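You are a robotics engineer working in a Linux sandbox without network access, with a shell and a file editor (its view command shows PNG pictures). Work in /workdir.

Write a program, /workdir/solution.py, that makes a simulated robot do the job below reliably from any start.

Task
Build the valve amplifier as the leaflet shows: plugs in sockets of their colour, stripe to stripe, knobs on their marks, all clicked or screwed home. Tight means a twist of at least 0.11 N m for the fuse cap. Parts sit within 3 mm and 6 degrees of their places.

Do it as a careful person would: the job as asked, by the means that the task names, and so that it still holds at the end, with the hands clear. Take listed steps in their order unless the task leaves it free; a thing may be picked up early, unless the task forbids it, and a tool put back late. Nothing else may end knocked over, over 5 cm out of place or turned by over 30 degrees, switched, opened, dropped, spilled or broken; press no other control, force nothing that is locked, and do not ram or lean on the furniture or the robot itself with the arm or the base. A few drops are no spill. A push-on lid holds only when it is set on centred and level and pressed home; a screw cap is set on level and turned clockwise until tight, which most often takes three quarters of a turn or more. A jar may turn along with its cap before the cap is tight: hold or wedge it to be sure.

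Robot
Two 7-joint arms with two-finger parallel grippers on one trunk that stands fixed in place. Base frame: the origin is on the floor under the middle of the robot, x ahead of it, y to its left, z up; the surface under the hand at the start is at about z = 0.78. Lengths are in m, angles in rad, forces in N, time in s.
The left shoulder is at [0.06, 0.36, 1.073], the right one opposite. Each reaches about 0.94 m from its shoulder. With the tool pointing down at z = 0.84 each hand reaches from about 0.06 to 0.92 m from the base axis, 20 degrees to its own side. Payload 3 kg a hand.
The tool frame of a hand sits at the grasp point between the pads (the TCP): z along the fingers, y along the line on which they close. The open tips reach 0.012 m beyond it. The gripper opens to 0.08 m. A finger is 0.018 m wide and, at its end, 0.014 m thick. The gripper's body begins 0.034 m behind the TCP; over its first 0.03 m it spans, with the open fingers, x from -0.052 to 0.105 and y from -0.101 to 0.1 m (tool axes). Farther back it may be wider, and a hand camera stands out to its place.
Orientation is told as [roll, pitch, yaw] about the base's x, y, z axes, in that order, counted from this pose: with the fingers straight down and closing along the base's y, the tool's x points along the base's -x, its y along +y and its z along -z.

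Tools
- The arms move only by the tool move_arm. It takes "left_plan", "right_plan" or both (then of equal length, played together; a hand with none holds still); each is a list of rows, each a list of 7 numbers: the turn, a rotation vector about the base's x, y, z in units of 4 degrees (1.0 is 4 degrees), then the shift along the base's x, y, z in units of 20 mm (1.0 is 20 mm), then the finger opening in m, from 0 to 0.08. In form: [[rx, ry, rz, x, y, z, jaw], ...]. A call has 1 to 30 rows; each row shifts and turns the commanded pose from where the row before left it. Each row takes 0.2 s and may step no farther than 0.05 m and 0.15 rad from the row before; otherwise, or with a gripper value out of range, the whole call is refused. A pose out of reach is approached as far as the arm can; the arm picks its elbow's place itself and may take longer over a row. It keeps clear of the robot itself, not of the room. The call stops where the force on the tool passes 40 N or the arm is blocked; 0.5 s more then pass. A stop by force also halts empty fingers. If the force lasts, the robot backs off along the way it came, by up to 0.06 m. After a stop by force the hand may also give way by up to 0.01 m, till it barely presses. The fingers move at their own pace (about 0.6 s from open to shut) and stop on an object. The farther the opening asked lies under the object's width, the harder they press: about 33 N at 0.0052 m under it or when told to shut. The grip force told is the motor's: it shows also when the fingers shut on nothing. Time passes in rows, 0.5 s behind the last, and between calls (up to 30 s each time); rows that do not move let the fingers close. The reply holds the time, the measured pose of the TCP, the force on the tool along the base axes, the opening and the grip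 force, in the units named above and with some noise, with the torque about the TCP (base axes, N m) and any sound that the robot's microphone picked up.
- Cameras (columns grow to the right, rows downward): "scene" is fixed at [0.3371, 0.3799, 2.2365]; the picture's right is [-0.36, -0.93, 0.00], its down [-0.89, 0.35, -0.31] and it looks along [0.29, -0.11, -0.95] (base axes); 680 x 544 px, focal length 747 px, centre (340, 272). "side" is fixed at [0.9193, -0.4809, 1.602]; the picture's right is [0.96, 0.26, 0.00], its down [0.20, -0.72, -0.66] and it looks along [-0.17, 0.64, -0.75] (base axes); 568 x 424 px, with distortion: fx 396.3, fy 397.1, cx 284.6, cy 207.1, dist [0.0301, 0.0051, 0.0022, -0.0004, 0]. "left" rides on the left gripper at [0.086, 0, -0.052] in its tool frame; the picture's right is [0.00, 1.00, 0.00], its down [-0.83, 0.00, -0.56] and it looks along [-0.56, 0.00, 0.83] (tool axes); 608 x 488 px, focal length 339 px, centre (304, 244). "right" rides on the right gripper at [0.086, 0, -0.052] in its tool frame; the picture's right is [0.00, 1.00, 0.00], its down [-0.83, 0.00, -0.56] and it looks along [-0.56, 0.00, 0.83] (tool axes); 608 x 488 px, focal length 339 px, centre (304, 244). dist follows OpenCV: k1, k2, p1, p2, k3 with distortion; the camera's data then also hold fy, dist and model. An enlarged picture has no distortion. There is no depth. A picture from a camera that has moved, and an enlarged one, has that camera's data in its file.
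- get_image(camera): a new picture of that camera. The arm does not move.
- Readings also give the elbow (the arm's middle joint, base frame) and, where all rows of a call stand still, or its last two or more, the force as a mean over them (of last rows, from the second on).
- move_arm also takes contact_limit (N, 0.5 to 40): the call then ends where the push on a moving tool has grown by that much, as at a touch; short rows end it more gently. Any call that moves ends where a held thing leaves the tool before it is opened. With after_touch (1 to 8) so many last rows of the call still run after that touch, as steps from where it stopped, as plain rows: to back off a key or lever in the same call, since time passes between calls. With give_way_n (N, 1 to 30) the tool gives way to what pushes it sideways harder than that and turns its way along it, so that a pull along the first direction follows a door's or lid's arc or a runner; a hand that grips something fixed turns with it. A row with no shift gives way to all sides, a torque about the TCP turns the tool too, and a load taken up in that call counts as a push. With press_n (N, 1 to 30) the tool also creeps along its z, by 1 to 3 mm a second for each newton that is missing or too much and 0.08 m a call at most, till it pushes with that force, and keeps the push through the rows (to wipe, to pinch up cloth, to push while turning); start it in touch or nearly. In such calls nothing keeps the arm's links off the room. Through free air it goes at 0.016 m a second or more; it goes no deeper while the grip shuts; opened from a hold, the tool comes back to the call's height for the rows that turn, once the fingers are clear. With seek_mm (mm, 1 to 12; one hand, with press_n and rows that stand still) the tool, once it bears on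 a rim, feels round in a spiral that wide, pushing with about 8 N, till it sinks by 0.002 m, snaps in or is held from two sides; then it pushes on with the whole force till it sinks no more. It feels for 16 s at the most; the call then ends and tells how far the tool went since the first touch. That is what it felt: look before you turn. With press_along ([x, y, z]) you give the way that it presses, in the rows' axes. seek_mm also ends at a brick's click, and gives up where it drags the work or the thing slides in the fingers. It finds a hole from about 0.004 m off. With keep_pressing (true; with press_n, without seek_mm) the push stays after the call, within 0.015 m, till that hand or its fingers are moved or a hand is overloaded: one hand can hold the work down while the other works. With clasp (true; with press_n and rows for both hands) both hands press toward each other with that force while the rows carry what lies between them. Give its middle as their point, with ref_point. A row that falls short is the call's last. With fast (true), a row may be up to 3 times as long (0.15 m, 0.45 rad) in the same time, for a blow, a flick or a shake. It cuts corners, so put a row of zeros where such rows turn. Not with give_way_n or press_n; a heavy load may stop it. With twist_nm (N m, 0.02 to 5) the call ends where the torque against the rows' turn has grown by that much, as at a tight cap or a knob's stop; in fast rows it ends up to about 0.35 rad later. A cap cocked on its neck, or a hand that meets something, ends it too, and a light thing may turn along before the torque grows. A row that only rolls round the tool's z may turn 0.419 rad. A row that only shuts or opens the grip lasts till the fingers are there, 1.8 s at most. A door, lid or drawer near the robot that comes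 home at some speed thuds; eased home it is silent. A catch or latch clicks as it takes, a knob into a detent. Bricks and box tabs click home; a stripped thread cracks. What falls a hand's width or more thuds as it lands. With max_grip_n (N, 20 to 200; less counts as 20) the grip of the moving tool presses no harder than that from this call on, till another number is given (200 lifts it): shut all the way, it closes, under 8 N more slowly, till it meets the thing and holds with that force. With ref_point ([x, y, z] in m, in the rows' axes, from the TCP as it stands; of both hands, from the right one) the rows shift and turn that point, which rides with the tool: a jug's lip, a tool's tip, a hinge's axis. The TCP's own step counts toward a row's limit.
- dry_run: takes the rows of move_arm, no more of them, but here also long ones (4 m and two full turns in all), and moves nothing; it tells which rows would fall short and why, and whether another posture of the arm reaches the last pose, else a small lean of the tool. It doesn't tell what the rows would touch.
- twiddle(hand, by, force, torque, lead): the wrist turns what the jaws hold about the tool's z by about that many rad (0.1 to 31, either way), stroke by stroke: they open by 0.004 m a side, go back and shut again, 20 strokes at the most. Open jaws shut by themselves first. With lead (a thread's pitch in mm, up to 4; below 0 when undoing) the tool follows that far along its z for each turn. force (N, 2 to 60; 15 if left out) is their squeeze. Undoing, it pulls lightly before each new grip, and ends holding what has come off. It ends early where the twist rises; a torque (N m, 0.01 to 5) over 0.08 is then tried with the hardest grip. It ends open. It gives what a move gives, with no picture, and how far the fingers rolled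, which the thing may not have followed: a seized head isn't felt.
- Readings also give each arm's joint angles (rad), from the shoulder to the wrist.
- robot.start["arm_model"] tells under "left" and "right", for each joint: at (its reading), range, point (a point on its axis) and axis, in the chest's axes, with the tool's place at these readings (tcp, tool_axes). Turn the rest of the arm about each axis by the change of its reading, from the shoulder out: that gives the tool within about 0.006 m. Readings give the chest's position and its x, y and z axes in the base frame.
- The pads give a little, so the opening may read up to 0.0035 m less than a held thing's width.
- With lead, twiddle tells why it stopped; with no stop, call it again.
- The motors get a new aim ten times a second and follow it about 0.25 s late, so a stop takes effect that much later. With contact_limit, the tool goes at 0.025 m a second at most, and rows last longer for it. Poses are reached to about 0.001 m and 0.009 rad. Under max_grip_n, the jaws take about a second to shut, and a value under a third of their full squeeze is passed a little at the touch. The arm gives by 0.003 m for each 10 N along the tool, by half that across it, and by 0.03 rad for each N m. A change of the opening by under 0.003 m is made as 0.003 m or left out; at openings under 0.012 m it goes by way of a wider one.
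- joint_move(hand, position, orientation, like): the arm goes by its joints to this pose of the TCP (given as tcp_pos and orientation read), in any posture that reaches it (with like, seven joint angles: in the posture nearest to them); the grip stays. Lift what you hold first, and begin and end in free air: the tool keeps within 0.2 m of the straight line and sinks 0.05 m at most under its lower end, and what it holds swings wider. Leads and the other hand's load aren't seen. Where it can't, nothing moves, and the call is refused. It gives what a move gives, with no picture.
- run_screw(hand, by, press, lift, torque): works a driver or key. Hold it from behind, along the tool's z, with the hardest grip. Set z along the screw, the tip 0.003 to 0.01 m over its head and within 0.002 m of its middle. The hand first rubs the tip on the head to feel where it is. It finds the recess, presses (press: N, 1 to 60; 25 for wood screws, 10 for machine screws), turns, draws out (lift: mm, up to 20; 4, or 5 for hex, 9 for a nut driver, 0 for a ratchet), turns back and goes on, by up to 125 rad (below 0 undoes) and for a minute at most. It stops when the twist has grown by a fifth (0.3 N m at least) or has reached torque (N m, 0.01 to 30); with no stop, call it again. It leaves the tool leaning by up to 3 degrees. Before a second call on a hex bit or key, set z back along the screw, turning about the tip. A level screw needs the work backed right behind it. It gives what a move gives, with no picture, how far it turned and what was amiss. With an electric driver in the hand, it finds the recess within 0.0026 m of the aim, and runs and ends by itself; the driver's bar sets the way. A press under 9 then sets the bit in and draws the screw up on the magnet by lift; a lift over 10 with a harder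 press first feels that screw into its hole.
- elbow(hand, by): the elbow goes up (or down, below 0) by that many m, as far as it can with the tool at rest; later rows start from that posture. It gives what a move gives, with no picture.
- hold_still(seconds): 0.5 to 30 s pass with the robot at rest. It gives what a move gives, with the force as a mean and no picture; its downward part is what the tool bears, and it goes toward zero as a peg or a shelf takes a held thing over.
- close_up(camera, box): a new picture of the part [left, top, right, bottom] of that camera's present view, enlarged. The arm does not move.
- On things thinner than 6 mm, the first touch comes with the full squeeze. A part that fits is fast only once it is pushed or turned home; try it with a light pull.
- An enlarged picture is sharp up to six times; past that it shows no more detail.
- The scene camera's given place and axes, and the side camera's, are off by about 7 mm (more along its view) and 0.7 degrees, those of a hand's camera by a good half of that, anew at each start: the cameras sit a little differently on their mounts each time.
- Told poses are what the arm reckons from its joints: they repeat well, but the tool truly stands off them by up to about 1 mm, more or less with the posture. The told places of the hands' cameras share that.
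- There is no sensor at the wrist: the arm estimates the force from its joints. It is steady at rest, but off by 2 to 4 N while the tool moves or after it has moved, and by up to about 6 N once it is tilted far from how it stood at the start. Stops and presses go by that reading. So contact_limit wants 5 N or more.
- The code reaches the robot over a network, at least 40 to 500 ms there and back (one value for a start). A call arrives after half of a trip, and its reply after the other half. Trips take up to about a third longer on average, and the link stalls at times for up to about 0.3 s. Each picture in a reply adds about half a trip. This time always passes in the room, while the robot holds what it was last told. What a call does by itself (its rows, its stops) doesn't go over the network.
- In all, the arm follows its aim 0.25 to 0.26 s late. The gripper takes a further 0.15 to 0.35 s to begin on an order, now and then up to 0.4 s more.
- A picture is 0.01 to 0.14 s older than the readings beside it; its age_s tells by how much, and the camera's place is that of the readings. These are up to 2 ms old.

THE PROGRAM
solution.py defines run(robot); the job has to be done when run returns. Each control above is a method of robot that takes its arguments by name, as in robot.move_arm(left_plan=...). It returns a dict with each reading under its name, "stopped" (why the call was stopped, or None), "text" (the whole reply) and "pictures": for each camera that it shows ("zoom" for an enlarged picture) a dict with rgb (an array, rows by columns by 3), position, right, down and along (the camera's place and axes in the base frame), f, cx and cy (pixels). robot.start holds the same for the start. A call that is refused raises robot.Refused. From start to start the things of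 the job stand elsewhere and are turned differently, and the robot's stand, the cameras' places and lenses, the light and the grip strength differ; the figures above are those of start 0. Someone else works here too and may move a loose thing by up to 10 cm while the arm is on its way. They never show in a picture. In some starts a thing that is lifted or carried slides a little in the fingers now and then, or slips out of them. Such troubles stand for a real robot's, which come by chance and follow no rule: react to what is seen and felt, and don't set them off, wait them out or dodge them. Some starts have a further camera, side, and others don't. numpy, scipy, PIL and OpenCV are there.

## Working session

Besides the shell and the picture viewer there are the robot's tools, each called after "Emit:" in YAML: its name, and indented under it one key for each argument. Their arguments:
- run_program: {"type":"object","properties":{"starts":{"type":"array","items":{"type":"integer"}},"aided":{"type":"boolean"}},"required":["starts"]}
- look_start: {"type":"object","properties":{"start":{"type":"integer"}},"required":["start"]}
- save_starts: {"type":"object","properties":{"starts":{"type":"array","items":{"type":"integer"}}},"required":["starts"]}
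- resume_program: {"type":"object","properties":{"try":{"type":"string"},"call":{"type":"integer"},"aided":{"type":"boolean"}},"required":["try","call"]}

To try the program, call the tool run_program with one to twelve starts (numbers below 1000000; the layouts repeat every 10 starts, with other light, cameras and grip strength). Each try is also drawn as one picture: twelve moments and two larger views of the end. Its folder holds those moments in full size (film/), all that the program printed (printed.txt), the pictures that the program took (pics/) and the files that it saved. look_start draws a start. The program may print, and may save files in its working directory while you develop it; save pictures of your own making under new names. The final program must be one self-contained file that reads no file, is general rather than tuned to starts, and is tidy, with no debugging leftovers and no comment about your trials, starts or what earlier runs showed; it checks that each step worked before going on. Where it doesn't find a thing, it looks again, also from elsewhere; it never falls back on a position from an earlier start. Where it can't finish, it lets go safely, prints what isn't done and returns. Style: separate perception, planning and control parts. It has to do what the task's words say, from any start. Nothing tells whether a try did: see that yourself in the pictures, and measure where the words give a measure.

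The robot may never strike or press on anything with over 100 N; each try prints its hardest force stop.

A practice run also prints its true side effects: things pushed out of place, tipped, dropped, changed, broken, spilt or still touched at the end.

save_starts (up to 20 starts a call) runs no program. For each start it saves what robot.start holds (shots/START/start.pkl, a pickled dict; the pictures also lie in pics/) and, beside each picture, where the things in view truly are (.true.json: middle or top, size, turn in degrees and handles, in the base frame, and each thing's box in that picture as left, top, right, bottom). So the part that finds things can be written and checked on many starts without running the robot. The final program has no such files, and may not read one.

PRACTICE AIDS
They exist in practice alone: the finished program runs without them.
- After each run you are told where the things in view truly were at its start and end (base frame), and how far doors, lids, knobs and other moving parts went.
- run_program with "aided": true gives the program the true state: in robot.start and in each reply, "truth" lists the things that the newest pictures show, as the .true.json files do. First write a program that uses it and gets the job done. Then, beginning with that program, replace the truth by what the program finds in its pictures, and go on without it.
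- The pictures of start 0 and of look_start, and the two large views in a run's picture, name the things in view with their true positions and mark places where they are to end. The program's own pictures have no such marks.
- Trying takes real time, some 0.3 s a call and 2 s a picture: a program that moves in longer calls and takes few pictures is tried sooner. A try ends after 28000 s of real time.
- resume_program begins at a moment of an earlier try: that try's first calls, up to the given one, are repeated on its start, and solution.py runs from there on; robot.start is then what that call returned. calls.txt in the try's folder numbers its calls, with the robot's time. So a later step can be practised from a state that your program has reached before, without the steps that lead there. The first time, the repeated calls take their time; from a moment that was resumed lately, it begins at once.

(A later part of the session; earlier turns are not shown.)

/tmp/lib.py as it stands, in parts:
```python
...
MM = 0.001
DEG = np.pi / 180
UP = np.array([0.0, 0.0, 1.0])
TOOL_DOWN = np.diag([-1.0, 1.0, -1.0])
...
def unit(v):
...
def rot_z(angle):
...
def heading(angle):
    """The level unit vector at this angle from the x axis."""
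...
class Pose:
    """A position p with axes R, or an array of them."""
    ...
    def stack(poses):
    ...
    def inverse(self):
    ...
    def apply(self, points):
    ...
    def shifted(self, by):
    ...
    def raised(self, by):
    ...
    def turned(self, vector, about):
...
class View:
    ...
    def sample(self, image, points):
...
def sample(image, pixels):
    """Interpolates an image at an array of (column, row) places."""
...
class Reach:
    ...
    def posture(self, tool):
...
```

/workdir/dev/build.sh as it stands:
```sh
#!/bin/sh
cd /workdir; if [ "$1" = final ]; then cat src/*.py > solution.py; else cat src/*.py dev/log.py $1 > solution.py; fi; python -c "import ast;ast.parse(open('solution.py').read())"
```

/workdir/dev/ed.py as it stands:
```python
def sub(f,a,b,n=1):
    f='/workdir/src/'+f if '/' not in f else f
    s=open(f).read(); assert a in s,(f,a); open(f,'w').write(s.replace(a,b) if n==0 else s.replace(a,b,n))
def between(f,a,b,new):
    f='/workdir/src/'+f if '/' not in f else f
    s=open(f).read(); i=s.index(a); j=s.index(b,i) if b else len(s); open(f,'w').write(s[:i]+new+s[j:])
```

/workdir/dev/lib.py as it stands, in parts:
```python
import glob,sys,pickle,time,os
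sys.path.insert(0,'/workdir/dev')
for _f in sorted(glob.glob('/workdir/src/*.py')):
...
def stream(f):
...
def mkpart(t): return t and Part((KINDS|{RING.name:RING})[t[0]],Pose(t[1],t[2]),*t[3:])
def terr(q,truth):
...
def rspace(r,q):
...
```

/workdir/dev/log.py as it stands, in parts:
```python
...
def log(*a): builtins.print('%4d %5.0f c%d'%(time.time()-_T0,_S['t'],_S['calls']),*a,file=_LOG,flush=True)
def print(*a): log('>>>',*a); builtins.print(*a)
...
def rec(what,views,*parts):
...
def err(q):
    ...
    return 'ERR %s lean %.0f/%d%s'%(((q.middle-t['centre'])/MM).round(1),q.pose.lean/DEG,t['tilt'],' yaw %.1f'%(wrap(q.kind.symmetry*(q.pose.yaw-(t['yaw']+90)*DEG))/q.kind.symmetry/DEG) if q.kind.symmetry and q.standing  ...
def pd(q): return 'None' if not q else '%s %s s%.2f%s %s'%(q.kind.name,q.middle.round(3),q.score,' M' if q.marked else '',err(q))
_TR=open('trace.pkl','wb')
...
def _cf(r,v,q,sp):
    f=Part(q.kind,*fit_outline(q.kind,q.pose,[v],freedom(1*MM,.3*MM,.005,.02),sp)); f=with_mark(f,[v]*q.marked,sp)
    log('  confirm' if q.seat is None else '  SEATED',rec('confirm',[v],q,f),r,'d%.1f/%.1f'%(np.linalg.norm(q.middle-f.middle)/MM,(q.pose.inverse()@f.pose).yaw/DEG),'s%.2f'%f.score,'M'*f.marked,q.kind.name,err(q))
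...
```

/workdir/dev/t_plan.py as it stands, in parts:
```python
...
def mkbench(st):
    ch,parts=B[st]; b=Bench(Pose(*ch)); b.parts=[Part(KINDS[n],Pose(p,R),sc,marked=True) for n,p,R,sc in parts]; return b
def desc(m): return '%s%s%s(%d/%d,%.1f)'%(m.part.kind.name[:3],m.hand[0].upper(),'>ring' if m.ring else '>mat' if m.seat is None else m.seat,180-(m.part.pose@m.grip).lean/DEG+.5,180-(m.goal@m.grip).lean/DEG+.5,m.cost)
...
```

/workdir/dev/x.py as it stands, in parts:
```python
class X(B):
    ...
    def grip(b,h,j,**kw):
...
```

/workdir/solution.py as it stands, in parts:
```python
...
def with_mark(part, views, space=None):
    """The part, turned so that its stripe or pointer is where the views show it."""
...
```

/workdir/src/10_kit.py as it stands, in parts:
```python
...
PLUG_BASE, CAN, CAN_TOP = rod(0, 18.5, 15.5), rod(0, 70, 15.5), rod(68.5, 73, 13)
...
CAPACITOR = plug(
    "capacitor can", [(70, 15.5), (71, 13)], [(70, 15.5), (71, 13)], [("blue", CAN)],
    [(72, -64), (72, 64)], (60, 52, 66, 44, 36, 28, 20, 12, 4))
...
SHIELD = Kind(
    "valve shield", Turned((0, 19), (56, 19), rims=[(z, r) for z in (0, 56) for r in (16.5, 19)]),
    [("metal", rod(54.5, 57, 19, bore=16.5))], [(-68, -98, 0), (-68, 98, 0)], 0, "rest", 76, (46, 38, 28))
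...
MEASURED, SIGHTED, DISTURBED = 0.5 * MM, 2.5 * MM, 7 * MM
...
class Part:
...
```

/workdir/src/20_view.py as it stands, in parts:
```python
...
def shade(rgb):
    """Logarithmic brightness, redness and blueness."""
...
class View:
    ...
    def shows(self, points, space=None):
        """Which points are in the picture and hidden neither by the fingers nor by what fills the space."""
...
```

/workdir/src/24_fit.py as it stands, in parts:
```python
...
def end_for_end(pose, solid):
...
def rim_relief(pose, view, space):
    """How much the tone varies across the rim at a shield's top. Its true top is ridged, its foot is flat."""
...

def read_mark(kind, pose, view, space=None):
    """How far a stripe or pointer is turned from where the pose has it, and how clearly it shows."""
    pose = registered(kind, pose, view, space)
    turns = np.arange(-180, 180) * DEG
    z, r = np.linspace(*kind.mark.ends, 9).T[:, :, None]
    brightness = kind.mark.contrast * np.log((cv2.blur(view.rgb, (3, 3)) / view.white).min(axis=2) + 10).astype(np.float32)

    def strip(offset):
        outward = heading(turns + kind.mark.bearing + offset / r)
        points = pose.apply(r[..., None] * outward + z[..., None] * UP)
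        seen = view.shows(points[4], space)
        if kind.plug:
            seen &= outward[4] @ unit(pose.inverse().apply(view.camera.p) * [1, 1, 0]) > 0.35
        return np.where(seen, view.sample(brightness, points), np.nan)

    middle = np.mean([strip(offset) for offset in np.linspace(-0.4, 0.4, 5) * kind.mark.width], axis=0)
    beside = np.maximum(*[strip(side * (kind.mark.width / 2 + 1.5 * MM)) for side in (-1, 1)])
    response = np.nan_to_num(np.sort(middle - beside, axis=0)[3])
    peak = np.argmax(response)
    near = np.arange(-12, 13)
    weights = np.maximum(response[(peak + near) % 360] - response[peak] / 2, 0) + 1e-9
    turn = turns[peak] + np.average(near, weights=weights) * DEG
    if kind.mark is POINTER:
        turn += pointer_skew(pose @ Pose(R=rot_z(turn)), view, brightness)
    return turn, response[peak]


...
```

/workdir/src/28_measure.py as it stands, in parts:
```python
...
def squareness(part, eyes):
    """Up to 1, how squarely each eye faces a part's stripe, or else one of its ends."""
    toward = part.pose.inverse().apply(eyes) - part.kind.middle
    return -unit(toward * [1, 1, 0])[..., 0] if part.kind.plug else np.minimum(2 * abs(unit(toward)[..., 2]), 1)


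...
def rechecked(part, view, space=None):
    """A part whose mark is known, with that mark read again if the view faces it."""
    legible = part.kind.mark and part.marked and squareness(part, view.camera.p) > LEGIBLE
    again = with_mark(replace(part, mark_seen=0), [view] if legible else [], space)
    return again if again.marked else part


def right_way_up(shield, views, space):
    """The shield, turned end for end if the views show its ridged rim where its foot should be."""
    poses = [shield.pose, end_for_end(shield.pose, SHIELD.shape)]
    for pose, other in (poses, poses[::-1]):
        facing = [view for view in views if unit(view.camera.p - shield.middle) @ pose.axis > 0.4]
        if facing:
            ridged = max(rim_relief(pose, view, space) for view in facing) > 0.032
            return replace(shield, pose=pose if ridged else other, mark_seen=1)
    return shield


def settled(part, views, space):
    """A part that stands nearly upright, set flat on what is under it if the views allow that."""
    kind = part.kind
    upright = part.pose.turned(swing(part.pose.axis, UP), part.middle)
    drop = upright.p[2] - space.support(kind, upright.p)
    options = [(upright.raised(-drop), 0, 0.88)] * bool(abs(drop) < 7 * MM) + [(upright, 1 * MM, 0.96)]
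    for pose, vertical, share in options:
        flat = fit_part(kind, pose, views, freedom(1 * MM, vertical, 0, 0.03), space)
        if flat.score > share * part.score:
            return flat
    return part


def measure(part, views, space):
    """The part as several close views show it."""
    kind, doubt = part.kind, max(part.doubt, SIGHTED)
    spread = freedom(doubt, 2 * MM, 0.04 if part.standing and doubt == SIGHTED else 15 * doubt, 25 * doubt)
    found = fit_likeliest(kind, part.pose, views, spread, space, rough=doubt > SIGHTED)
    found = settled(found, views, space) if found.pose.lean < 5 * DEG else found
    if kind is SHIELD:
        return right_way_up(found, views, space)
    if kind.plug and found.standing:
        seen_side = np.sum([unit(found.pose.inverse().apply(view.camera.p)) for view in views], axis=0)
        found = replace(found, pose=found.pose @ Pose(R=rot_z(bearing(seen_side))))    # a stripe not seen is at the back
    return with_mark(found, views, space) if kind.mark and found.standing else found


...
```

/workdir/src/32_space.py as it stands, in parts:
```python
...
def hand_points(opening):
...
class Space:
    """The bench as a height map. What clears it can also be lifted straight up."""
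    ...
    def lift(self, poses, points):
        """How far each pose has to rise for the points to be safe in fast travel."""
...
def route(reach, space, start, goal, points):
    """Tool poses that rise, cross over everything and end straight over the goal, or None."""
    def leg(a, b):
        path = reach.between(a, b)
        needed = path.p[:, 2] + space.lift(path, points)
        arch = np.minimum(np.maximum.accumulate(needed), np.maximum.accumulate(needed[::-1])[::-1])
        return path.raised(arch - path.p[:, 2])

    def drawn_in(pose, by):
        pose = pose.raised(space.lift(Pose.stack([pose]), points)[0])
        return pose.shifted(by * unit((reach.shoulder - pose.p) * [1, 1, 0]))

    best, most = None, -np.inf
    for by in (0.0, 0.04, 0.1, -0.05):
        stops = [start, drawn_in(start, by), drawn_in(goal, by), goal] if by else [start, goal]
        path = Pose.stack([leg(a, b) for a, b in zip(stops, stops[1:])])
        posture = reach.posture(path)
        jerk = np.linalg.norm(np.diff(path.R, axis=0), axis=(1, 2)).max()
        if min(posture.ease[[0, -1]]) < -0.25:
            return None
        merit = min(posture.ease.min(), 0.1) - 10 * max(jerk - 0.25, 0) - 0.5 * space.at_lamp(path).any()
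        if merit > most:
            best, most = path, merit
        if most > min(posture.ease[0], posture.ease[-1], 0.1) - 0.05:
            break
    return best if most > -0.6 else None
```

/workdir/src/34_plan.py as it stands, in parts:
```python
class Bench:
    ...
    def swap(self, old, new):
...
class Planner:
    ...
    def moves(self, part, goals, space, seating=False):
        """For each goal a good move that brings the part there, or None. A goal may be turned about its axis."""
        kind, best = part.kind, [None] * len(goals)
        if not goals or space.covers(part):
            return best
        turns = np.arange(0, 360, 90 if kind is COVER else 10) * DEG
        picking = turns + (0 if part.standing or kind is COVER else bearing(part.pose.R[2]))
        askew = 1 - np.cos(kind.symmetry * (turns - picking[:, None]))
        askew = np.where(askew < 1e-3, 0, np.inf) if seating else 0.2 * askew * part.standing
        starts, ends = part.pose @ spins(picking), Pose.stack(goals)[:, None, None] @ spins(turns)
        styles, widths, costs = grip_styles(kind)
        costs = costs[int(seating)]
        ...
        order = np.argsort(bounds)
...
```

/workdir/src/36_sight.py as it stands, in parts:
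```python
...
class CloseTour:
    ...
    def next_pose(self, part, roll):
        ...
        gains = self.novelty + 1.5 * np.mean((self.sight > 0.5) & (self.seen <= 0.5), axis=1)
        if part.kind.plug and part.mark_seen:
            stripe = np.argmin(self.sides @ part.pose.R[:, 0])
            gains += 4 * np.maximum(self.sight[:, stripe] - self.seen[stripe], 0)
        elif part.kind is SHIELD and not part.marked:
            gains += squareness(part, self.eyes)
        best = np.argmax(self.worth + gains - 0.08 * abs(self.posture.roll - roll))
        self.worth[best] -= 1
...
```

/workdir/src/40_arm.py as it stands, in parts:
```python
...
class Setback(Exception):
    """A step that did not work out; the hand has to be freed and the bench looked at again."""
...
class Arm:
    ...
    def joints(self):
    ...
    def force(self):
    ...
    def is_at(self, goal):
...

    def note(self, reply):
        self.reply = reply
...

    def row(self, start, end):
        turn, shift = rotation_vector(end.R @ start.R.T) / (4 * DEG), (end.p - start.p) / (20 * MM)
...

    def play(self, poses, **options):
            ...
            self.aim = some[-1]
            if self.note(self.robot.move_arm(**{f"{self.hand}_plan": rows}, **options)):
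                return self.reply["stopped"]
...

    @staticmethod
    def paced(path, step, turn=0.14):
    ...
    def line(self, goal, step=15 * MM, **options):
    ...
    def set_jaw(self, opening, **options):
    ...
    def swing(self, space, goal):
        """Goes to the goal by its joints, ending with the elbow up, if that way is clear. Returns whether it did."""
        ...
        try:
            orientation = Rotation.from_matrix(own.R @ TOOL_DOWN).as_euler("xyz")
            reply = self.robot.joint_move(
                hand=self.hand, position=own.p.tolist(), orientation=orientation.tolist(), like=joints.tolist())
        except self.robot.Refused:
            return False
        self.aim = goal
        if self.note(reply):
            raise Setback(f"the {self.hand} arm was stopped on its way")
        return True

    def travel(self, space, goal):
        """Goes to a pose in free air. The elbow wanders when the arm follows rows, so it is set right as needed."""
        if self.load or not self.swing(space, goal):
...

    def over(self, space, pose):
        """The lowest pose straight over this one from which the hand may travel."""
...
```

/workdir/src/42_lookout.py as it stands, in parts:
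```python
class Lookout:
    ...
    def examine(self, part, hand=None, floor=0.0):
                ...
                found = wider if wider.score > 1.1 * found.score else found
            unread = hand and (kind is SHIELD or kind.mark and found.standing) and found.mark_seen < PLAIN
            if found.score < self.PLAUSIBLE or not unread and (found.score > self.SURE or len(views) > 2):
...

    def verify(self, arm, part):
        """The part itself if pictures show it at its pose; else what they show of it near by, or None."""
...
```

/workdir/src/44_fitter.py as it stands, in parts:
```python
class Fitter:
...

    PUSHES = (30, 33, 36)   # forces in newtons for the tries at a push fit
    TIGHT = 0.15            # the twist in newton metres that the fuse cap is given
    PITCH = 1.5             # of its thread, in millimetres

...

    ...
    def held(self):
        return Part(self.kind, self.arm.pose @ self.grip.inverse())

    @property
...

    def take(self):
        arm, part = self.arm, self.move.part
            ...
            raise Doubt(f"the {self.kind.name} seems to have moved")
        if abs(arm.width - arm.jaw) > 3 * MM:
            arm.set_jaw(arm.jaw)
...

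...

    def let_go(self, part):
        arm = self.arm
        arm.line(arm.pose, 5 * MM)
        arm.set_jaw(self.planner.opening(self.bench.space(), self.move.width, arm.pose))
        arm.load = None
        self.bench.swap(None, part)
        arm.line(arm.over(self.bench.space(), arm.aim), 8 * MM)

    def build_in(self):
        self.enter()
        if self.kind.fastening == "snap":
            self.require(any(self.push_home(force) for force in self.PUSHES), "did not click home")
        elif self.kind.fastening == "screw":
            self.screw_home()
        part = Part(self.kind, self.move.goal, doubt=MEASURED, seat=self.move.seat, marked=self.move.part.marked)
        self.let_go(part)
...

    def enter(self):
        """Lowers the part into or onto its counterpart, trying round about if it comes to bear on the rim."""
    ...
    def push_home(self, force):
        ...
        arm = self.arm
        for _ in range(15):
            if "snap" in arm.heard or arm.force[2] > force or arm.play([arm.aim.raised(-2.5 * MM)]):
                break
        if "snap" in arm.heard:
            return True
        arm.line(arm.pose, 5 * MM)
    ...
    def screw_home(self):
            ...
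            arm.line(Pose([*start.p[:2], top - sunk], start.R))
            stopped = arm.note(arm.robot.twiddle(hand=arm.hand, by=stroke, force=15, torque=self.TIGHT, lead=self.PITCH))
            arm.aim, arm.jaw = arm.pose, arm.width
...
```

View /tmp/m.png

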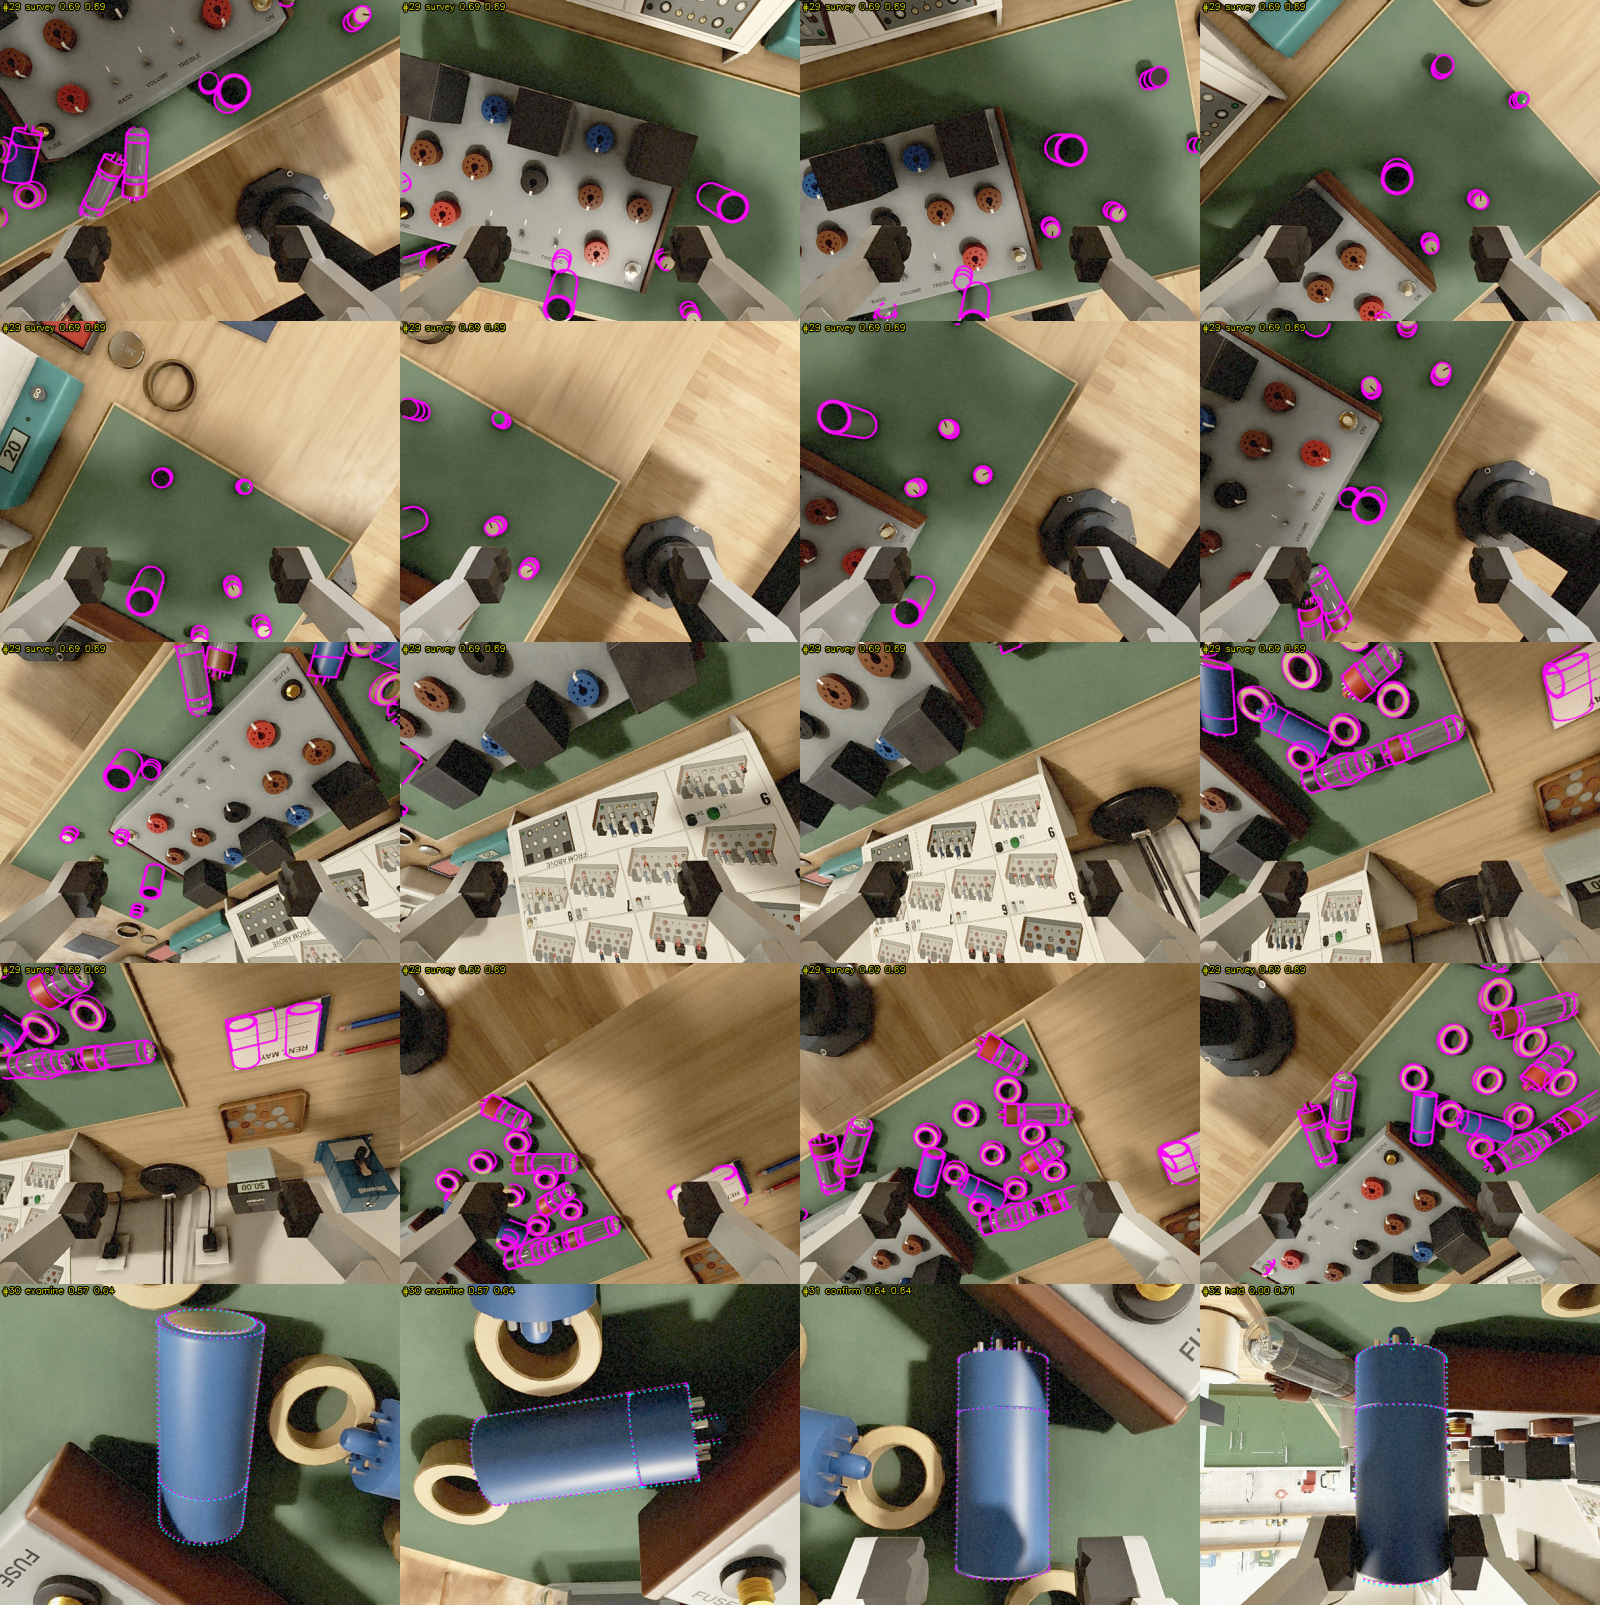

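```bash
cd /workdir/dev && cat > /tmp/e.py <<'E'
import sys; sys.path.insert(0,'/workdir/dev')
from ed import *
sub('24_fit.py','def read_mark(','''def face_blueness(pose, view, space):
    """How blue the face at a capacitor's top is. Its true top is bare metal."""
    points = pose.apply(np.concatenate([r * MM * heading(np.arange(20) * 18 * DEG) for r in (3, 7, 11)]) + CAN.top * UP)
    colours = view.sample(cv2.blur(view.rgb, (5, 5)), points[view.shows(points, space)]) / view.white
    return np.median([0.1, *shade(colours)[:, 2]])


def top_likeness(kind, pose, view, space):
    """Toward 2 if what the pose takes for the top of a shield or capacitor looks like it, toward -2 if like the foot."""
    if kind is SHIELD:
        return np.clip((rim_relief(pose, view, space) - 0.032) / 0.015, -1, 2)
    return np.clip((0.1 - face_blueness(pose, view, space)) / 0.25, -2, 2)


def read_mark(''')
between('28_measure.py','def right_way_up(','def settled(','''def reversible(part):
    """Whether a part looks much the same end for end."""
    return part.kind is SHIELD or part.kind is CAPACITOR and not part.standing


def right_way_up(part, views, space):
    """A reversible part, turned end for end if the views that face its ends say so."""
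    reverse = end_for_end(part.pose, SHIELD.shape if part.kind is SHIELD else CAN)
    evidence = sum(sign * top_likeness(part.kind, pose, view, space)
                   for sign, pose in ((1, part.pose), (-1, reverse))
                   for view in views if unit(view.camera.p - part.middle) @ pose.axis > 0.45)
    return replace(part, pose=reverse if evidence < -0.3 else part.pose, mark_seen=min(abs(evidence), 1))


''')
sub('28_measure.py','''    if kind is SHIELD:
        return right_way_up''','''    if reversible(found):
        return right_way_up''')
sub('28_measure.py','np.minimum(2 * abs(unit(toward)[..., 2]), 1)','np.minimum(1.7 * abs(unit(toward)[..., 2]), 1)')
sub('28_measure.py','legible = part.kind.mark and part.marked and','legible = part.kind.mark and part.standing and part.marked and')
sub('36_sight.py','''        if part.kind.plug and part.mark_seen:
            stripe = np.argmin(self.sides @ part.pose.R[:, 0])
            gains += 4 * np.maximum(self.sight[:, stripe] - self.seen[stripe], 0)
        elif part.kind is SHIELD and not part.marked:
            gains += squareness(part, self.eyes)
''','''        if reversible(part):
            gains += 0.7 * squareness(part, self.eyes)
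        elif part.mark_seen:
            stripe = np.argmin(self.sides @ part.pose.R[:, 0])
            gains += 4 * np.maximum(self.sight[:, stripe] - self.seen[stripe], 0)
''')
sub('42_lookout.py','(kind is SHIELD or kind.mark and found.standing)','(reversible(found) or kind.mark and found.standing)')
# fitter
sub('44_fitter.py','''        return Part(self.kind, self.arm.pose @ self.grip.inverse())
''','''        part = self.move.part
        return Part(self.kind, self.arm.pose @ self.grip.inverse(), mark_seen=part.mark_seen * part.standing)
''')
between('44_fitter.py','    def take(self):','        if abs(arm.width - arm.jaw)','''    def hover(self):
        tool, space = self.move.part.pose @ self.grip, self.bench.space()
        self.arm.jaw = self.planner.opening(self.bench.space(self.move.part), self.move.width, tool)
        if not self.arm.is_at(self.arm.over(space, tool)):
            self.arm.travel(space, self.arm.over(space, tool))

    def take(self):
        arm, part = self.arm, self.move.part
        tool = part.pose @ self.grip
        self.hover()
        self.verify(part, "has moved")
        self.hover()
''')
sub('44_fitter.py','''    def hover(self):''','''    def verify(self, part, failure):
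        seen = self.lookout.verify(self.arm, part)
        if seen is not part:
            self.bench.swap(part, seen or replace(part, doubt=DISTURBED))
            raise (Doubt if seen else Setback)(f"the {self.kind.name} {failure}")

    def hover(self):''')
between('44_fitter.py','        part = Part(self.kind, self.move.goal, doubt=MEASURED','    def enter(','''        part = replace(self.move.part, pose=self.move.goal, seat=self.move.seat)
        self.let_go(part)
        self.verify(part, "does not sit right")

''')
between('44_fitter.py','    def let_go(','    def build_in(','''    def let_go(self, part):
        """Opens the fingers and rises. A hand that is drawn aside as they open still clings to the part and tries again."""
        arm = self.arm
        arm.line(arm.pose, 5 * MM)
        opening = self.planner.opening(self.bench.space(), self.move.width, arm.pose)
        arm.set_jaw(opening)
        for _ in range(3):
            if not arm.is_at(arm.aim):
                arm.set_jaw(self.move.width + 2 * MM)
                arm.set_jaw(opening)
        arm.load = None
        self.bench.swap(None, part)
        arm.line(arm.over(self.bench.space(), arm.aim), 8 * MM)

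''')
between('44_fitter.py','        for _ in range(15):','        if "snap" in arm.heard:\n            return True','''        for _ in range(12):
            depth = np.clip((force - arm.force[2]) * self.GIVE, 2.5 * MM, 8 * MM)
            aside = np.clip(0.5 * self.GIVE * arm.force, -1 * MM, 1 * MM) * [1, 1, 0]
            if "snap" in arm.heard or arm.force[2] > force or arm.line(arm.aim.shifted(aside - depth * UP), 3 * MM):
                break
''')
sub('44_fitter.py','''    TIGHT = 0.15 ''','''    GIVE = 0.3 * MM         # how far the arm yields to a newton
    TIGHT = 0.15 ''')
# arm
between('40_arm.py','    def note(self, reply):','    def row(','''    def order(self, control, **arguments):
        """Calls one of the robot's controls. Returns why the move ended short of the aim, if it did."""
        try:
            self.reply = control(**arguments)
        except self.robot.Refused as refusal:
            self.aim = self.pose
            raise Setback(f"a move was refused: {refusal}") from refusal
        text = self.reply["text"]
        self.heard += " ".join(line for line in text.splitlines() if line.startswith("heard"))
        stopped = self.reply["stopped"] or ("out of reach" if "out of reach" in text and not self.is_at(self.aim) else None)
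        if stopped:
            self.aim = self.pose
        return stopped

''')
E
python /tmp/e.py; python - <<'E'
import sys; sys.path.insert(0,'/workdir/dev'); sys.argv=['x']
from lib import *
for f in sorted(glob.glob('/workdir/runs/018*/rec.pkl')):
  for r in stream(f):
    if r['what']=='examine' and r['parts'][1] and reversible(mkpart(r['parts'][1])):
        q=mkpart(r['parts'][1]); sp=rspace(r,q); rev=end_for_end(q.pose,SHIELD.shape if q.kind is SHIELD else CAN)
        if q.score<.33: continue
        print(f[-9],r['n'],q.kind.name[:3],terr(q,r['truth'])[-7:],['%.1f(%.2f)'%(s*top_likeness(q.kind,p,v,sp),s*unit(v.camera.p-q.middle)@p.axis) for s,p in((1,q.pose),(-1,rev)) for v in map(mkview,r['views']) if unit(v.camera.p-q.middle)@p.axis>.3],end=' | ')
E
grep -h "out of reach" ../runs/*/log.txt | cut -c1-250 | head; grep -n "c830" -B3 -A3 ../runs/018_start9/log.txt | cut -c1-150; python tr.py 018_start9 right 826 832
```

```text
0 24 cap n 91/90 ['1.3(-0.42)'] | 0 30 cap n 90/90 ['2.0(0.48)'] | 0 41 cap n 93/93 ['2.0(0.62)'] | 0 115 val ean 0/0 ['2.0(0.88)', '2.0(0.74)'] | 0 119 val ean 1/0 ['2.0(0.86)', '2.0(0.73)', '2.0(0.86)'] | 0 122 val ean 0/0 ['2.0(0.88)', '1.8(0.73)'] | 1 19 cap n 90/89 ['2.0(0.31)', '2.0(-0.49)'] | 1 30 cap n 91/90 ['2.0(-0.62)'] | 1 31 cap n 91/90 ['2.0(0.47)', '1.2(-0.38)'] | 6 16 cap n 89/90 ['1.8(0.70)'] | 6 23 cap n 91/90 [] | 6 103 val ean 0/0 ['2.0(0.85)', '2.0(0.95)'] | 6 107 val ean 0/0 ['2.0(0.85)', '2.0(0.69)', '2.0(0.85)'] | 9 4 val n 91/90 ['-2.0(-0.69)'] | 9 25 cap n 91/90 ['0.4(-0.38)'] | 9 29 cap n 90/90 ['1.1(0.46)'] | 9 30 cap n 90/90 [] | 9 78 val n 91/90 ['-2.0(-0.69)'] | 9 97 val ean 0/0 ['2.0(0.87)', '2.0(0.73)'] | 9 101 val n 90/90 ['-2.0(-0.62)'] | 9 104 val n 0/180 ['-1.0(0.87)', '-1.0(0.73)'] |  175   204 c93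 >>> Setback: the right arm did not arrive (out of reach).
    raise Setback(f"the {self.hand} arm did not arrive ({stopped or 'out of reach'})")
<run_path>.Setback: the right arm did not arrive (out of reach)
    raise Setback(f"the {self.hand} arm did not arrive ({stopped or 'out of reach'})")
<run_path>.Setback: the right arm did not arrive (out of reach)
 174   196 c87 >>> Setback: the right arm did not arrive (out of reach).
    raise Setback(f"the {self.hand} arm did not arrive ({stopped or 'out of reach'})")
<run_path>.Setback: the right arm did not arrive (out of reach)
    raise Setback(f"the {self.hand} arm did not arrive ({stopped or 'out of reach'})")
<run_path>.Setback: the right arm did not arrive (out of reach)
302-1762  1542 c820   lower True [0.2 0.2 0.2] [ 0.1 -0.5 -0.1] [ 1.1 -0.1  3.6] 0.0216
303-1773  1547 c826    ! move_arm heard: snap 
304-1773  1547 c826   push True h-1.7 [-4.5 -5.4 24.1]
305:1781  1552 c830   SEATED #120 True d0.5/-1.8 s0.55 M control knob 
306:1790  1552 c830 plan 9s control knob [ 0.657 -0.013  0.796] left -> 1 tilt 10/10 cost 1.6 grip [-1.  1. 20.]
307:1790  1552 c830 >>> Setback: the right arm finds no way.
308-1834  1603 c864 search #121 16 23 1s
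309-1834  1603 c864 surveyed: missing [] rings 9
310-1844  1603 c864 plan 10s control knob [0.702 0.063 0.798] left -> 1 tilt 10/10 cost 1.5 grip [-1.  1. 20.]
826 move_ 1 [0.651 0.288 0.852] [-0.    1.25 -2.92] [ 0.94  1.2  -0.09  0.97 -1.77  0.62 -0.98] 1.11
827 move_ 3 [0.651 0.288 0.852] [-0.    1.25 -2.92] [ 0.94  1.2  -0.1   0.98 -1.78  0.62 -0.97] 1.11
828 move_ 1 [0.652 0.286 0.851] [-0.    1.25 -2.92] [ 0.94  1.2  -0.1   0.98 -1.78  0.61 -0.97] 1.11
829 move_ 11 [0.652 0.286 0.934] [-0.    1.25 -2.92] [ 0.94  1.02 -0.09  1.1  -1.72  0.6  -1.06] 1.17
831 move_ 21 [0.616 0.18  1.042] [ 0.   -0.24  1.57] [ 0.37  0.75  0.56  1.19 -0.22  1.11 -0.72] 1.26
832 joint 0 [0.615 0.181 1.043] [ 0.   -0.24  1.56] [ 0.73  0.68  0.01  1.19  0.19  1.11 -0.9 ] 1.27
```

```bash
cd /workdir/dev && cat > /tmp/e.py <<'E'
import sys; sys.path.insert(0,'/workdir/dev')
from ed import *
between('40_arm.py','    def order(self','    def row(','''    def order(self, control, **arguments):
        """Calls one of the robot's controls. Returns why it was stopped, if it was."""
        try:
            self.reply = control(**arguments)
        except self.robot.Refused as refusal:
            self.aim = self.pose
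            raise Setback(f"a move was refused: {refusal}") from refusal
        text = self.reply["text"]
        self.heard += " ".join(line for line in text.splitlines() if line.startswith("heard"))
        if self.reply["stopped"] or "out of reach" in text and not self.is_at(self.aim):
            self.aim = self.pose
        return self.reply["stopped"]

''')
between('40_arm.py','            if self.note(self.robot.move_arm','    @staticmethod','''            stopped = self.order(self.robot.move_arm, **{f"{self.hand}_plan": rows}, **options)
            if self.aim is not some[-1]:
                return stopped
        return None

''')
between('40_arm.py','''        try:
            orientation = Rot''','    def travel(','''        orientation = Rotation.from_matrix(own.R @ TOOL_DOWN).as_euler("xyz")
        self.aim = goal
        try:
            stopped = self.order(self.robot.joint_move, hand=self.hand, position=own.p.tolist(),
                                 orientation=orientation.tolist(), like=joints.tolist())
        except Setback:
            return False
        if stopped:
            raise Setback(f"the {self.hand} arm was stopped on its way")
        return True

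''')
sub('44_fitter.py','arm.note(arm.robot.twiddle(hand=arm.hand, by=stroke, force=15, torque=self.TIGHT, lead=self.PITCH))','arm.order(arm.robot.twiddle, hand=arm.hand, by=stroke, force=15, torque=self.TIGHT, lead=self.PITCH)')
between('32_space.py','    def drawn_in(','        path = Pose.stack([leg','''    def waypoint(pose, inward, righting):
        pose = pose.turned(righting * swing(pose.axis, -UP), pose.p)
        pose = pose.raised(space.lift(Pose.stack([pose]), points)[0])
        return pose.shifted(inward * unit((reach.shoulder - pose.p) * [1, 1, 0]))

    best, most = None, -np.inf
    for way in [(), (0.04, 0), (0.1, 0), (-0.05, 0), (0.1, 0.8)]:
        stops = [start, waypoint(start, *way), waypoint(goal, *way), goal] if way else [start, goal]
''')
E
python /tmp/e.py; sed -i 's/marked=True/mark_seen=1/' t_plan.py; python - <<'E'
import sys; sys.path.insert(0,'/workdir/dev'); sys.argv=['x']
from t_plan import *
for r in stream('/workdir/runs/018_start9/rec.pkl'):
    if r['n']==120: break
sp=Space(Pose(*r['chassis']),[mkpart(t) for t in r['bench']]); R=reaches['right']
a=Pose([0.652,0.286,0.934],Rotation.from_euler('xyz',[0,1.25,-2.92]).as_matrix()@TOOL_DOWN); o=-35*DEG
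home=Pose(R.shoulder+.57*heading(o),rot_z(o)@TOOL_DOWN)
print(R.posture(Pose.stack([a,home])).ease); p=route(R,sp,a,home,hand_points(.029)); print(p and R.posture(p).ease.round(1)[::4]); print(R.posture(R.between(a,home)).ease.round(1)[::3])
E
grep -h "out of reach" /workdir/runs/018_start1/log.txt; python - <<'E'
import sys; sys.path.insert(0,'/workdir/dev'); sys.argv=['x']
from lib import *
for n,k,o in stream('/workdir/runs/018_start1/trace.pkl'):
    if 'out of reach' in o.get('text',''): print([l for l in o['text'].splitlines() if 'reach' in l])
E
```

```text
[0.7133 1.    ]
[0.7 0.9 1.  1.  0.9 0.9 0.8 0.9 0.9 1.  1.  1.  1.  1.  1.  1.  1.  1.  1.  1.  1.  1.  1.  1.  1.  1.  1.  1.  1.  1.  1.  1.  1.  1.  1.  1.  1.  1.  1.  1.  1.  1.  1.  1.  1.  1. ]
[  0.7   0.7   0.6   0.6   0.6   0.6   0.6   0.5   0.4   0.3   0.1  -0.1  -0.2  -0.4  -0.5  -3.9 -29.2 -49.3 -61.3 -68.7 -70.8 -59.1 -36.5  -0.8  -0.6  -0.3  -0.1   0.2   0.4   0.7   0.9   1.    1.
   1.    1.    1.    1.    1.    1.    1.    1.    1. ]
 471   463 c248    ! move_arm left hand out of reach, approached as far as the arm can: row 8 (row 8: the arm is stretched; short by 0.008 m and 0.07 rad) 
['left hand out of reach, approached as far as the arm can: row 8 (row 8: the arm is stretched; short by 0.008 m and 0.07 rad)']
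```

```bash
cd /workdir/dev && cat > /tmp/e.py <<'E'
import sys; sys.path.insert(0,'/workdir/dev')
from ed import *
sub('34_plan.py','''        askew = np.where(askew < 1e-3, 0, np.inf) if seating else 0.2 * askew * part.standing
''','''        stripe_averted = kind.plug * (np.cos(turns) < 0.8)
        askew = np.where(askew < 1e-3, 0.25 * stripe_averted, np.inf) if seating else 0.2 * askew * part.standing
''')
sub('/workdir/dev/log.py','f=with_mark(f,[v]*q.marked,sp)','f=rechecked(replace(f,mark_seen=q.mark_seen),v,sp)')
sub('/workdir/dev/log.py',"' M' if q.marked else '',err(q))","' M %.2f'%q.mark_seen if q.marked else '',err(q))")
E
python /tmp/e.py; (python t_plan.py 0 1 2 3 4 > /tmp/a.txt & python t_plan.py 5 6 7 8 9 > /tmp/b.txt; wait); cat /tmp/a.txt /tmp/b.txt | awk '{print $1,$2,NF-2}'; grep -o "FAIL[^(]*([^)]*)\|LOOP" /tmp/a.txt /tmp/b.txt; grep "^7" /tmp/b.txt; cd .. && dev/build.sh && python -m pyflakes solution.py 2>/dev/null | head
```

```text
0 79s 35
1 75s 35
2 57s 30
3 69s 34
4 56s 33
5 62s 33
6 66s 36
7 76s 36
8 50s 33
9 71s 33
7 76s traR1(15/15,1.6) traR>mat(30/30,3.9) traR>mat(0/0,1.5) traL2(15/15,0.9) traL>mat(26/26,8.5) traL0(30/30,1.6) capL>ring(20/70,3.0) capL1(20/20,0.5) capL>mat(31/30,4.5) capR>ring(30/60,3.4) capL0(30/30,1.3) recL0(9/10,0.2) powL>ring(35/60,1.7) powL3(0/0,0.0) powL>ring(42/60,2.4) powL2(0/0,0.2) powL>ring(30/60,3.1) powL1(20/20,0.4) powL>ring(23/70,6.7) powL0(30/30,1.0) driR>ring(22/70,2.2) driL1(0/0,0.0) driL>ring(23/70,3.9) driL0(10/10,0.2) valR0(5/5,0.7) valR1(15/15,1.0) conR>mat(1/0,3.3) conR0(45/45,2.7) conR1(20/20,1.4) conR>mat(4/5,1.7) conR2(10/10,1.0) pilR0(5/5,0.9) fusR>mat(1/0,0.9) fusL0(0/0,0.3) stroke 18
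```

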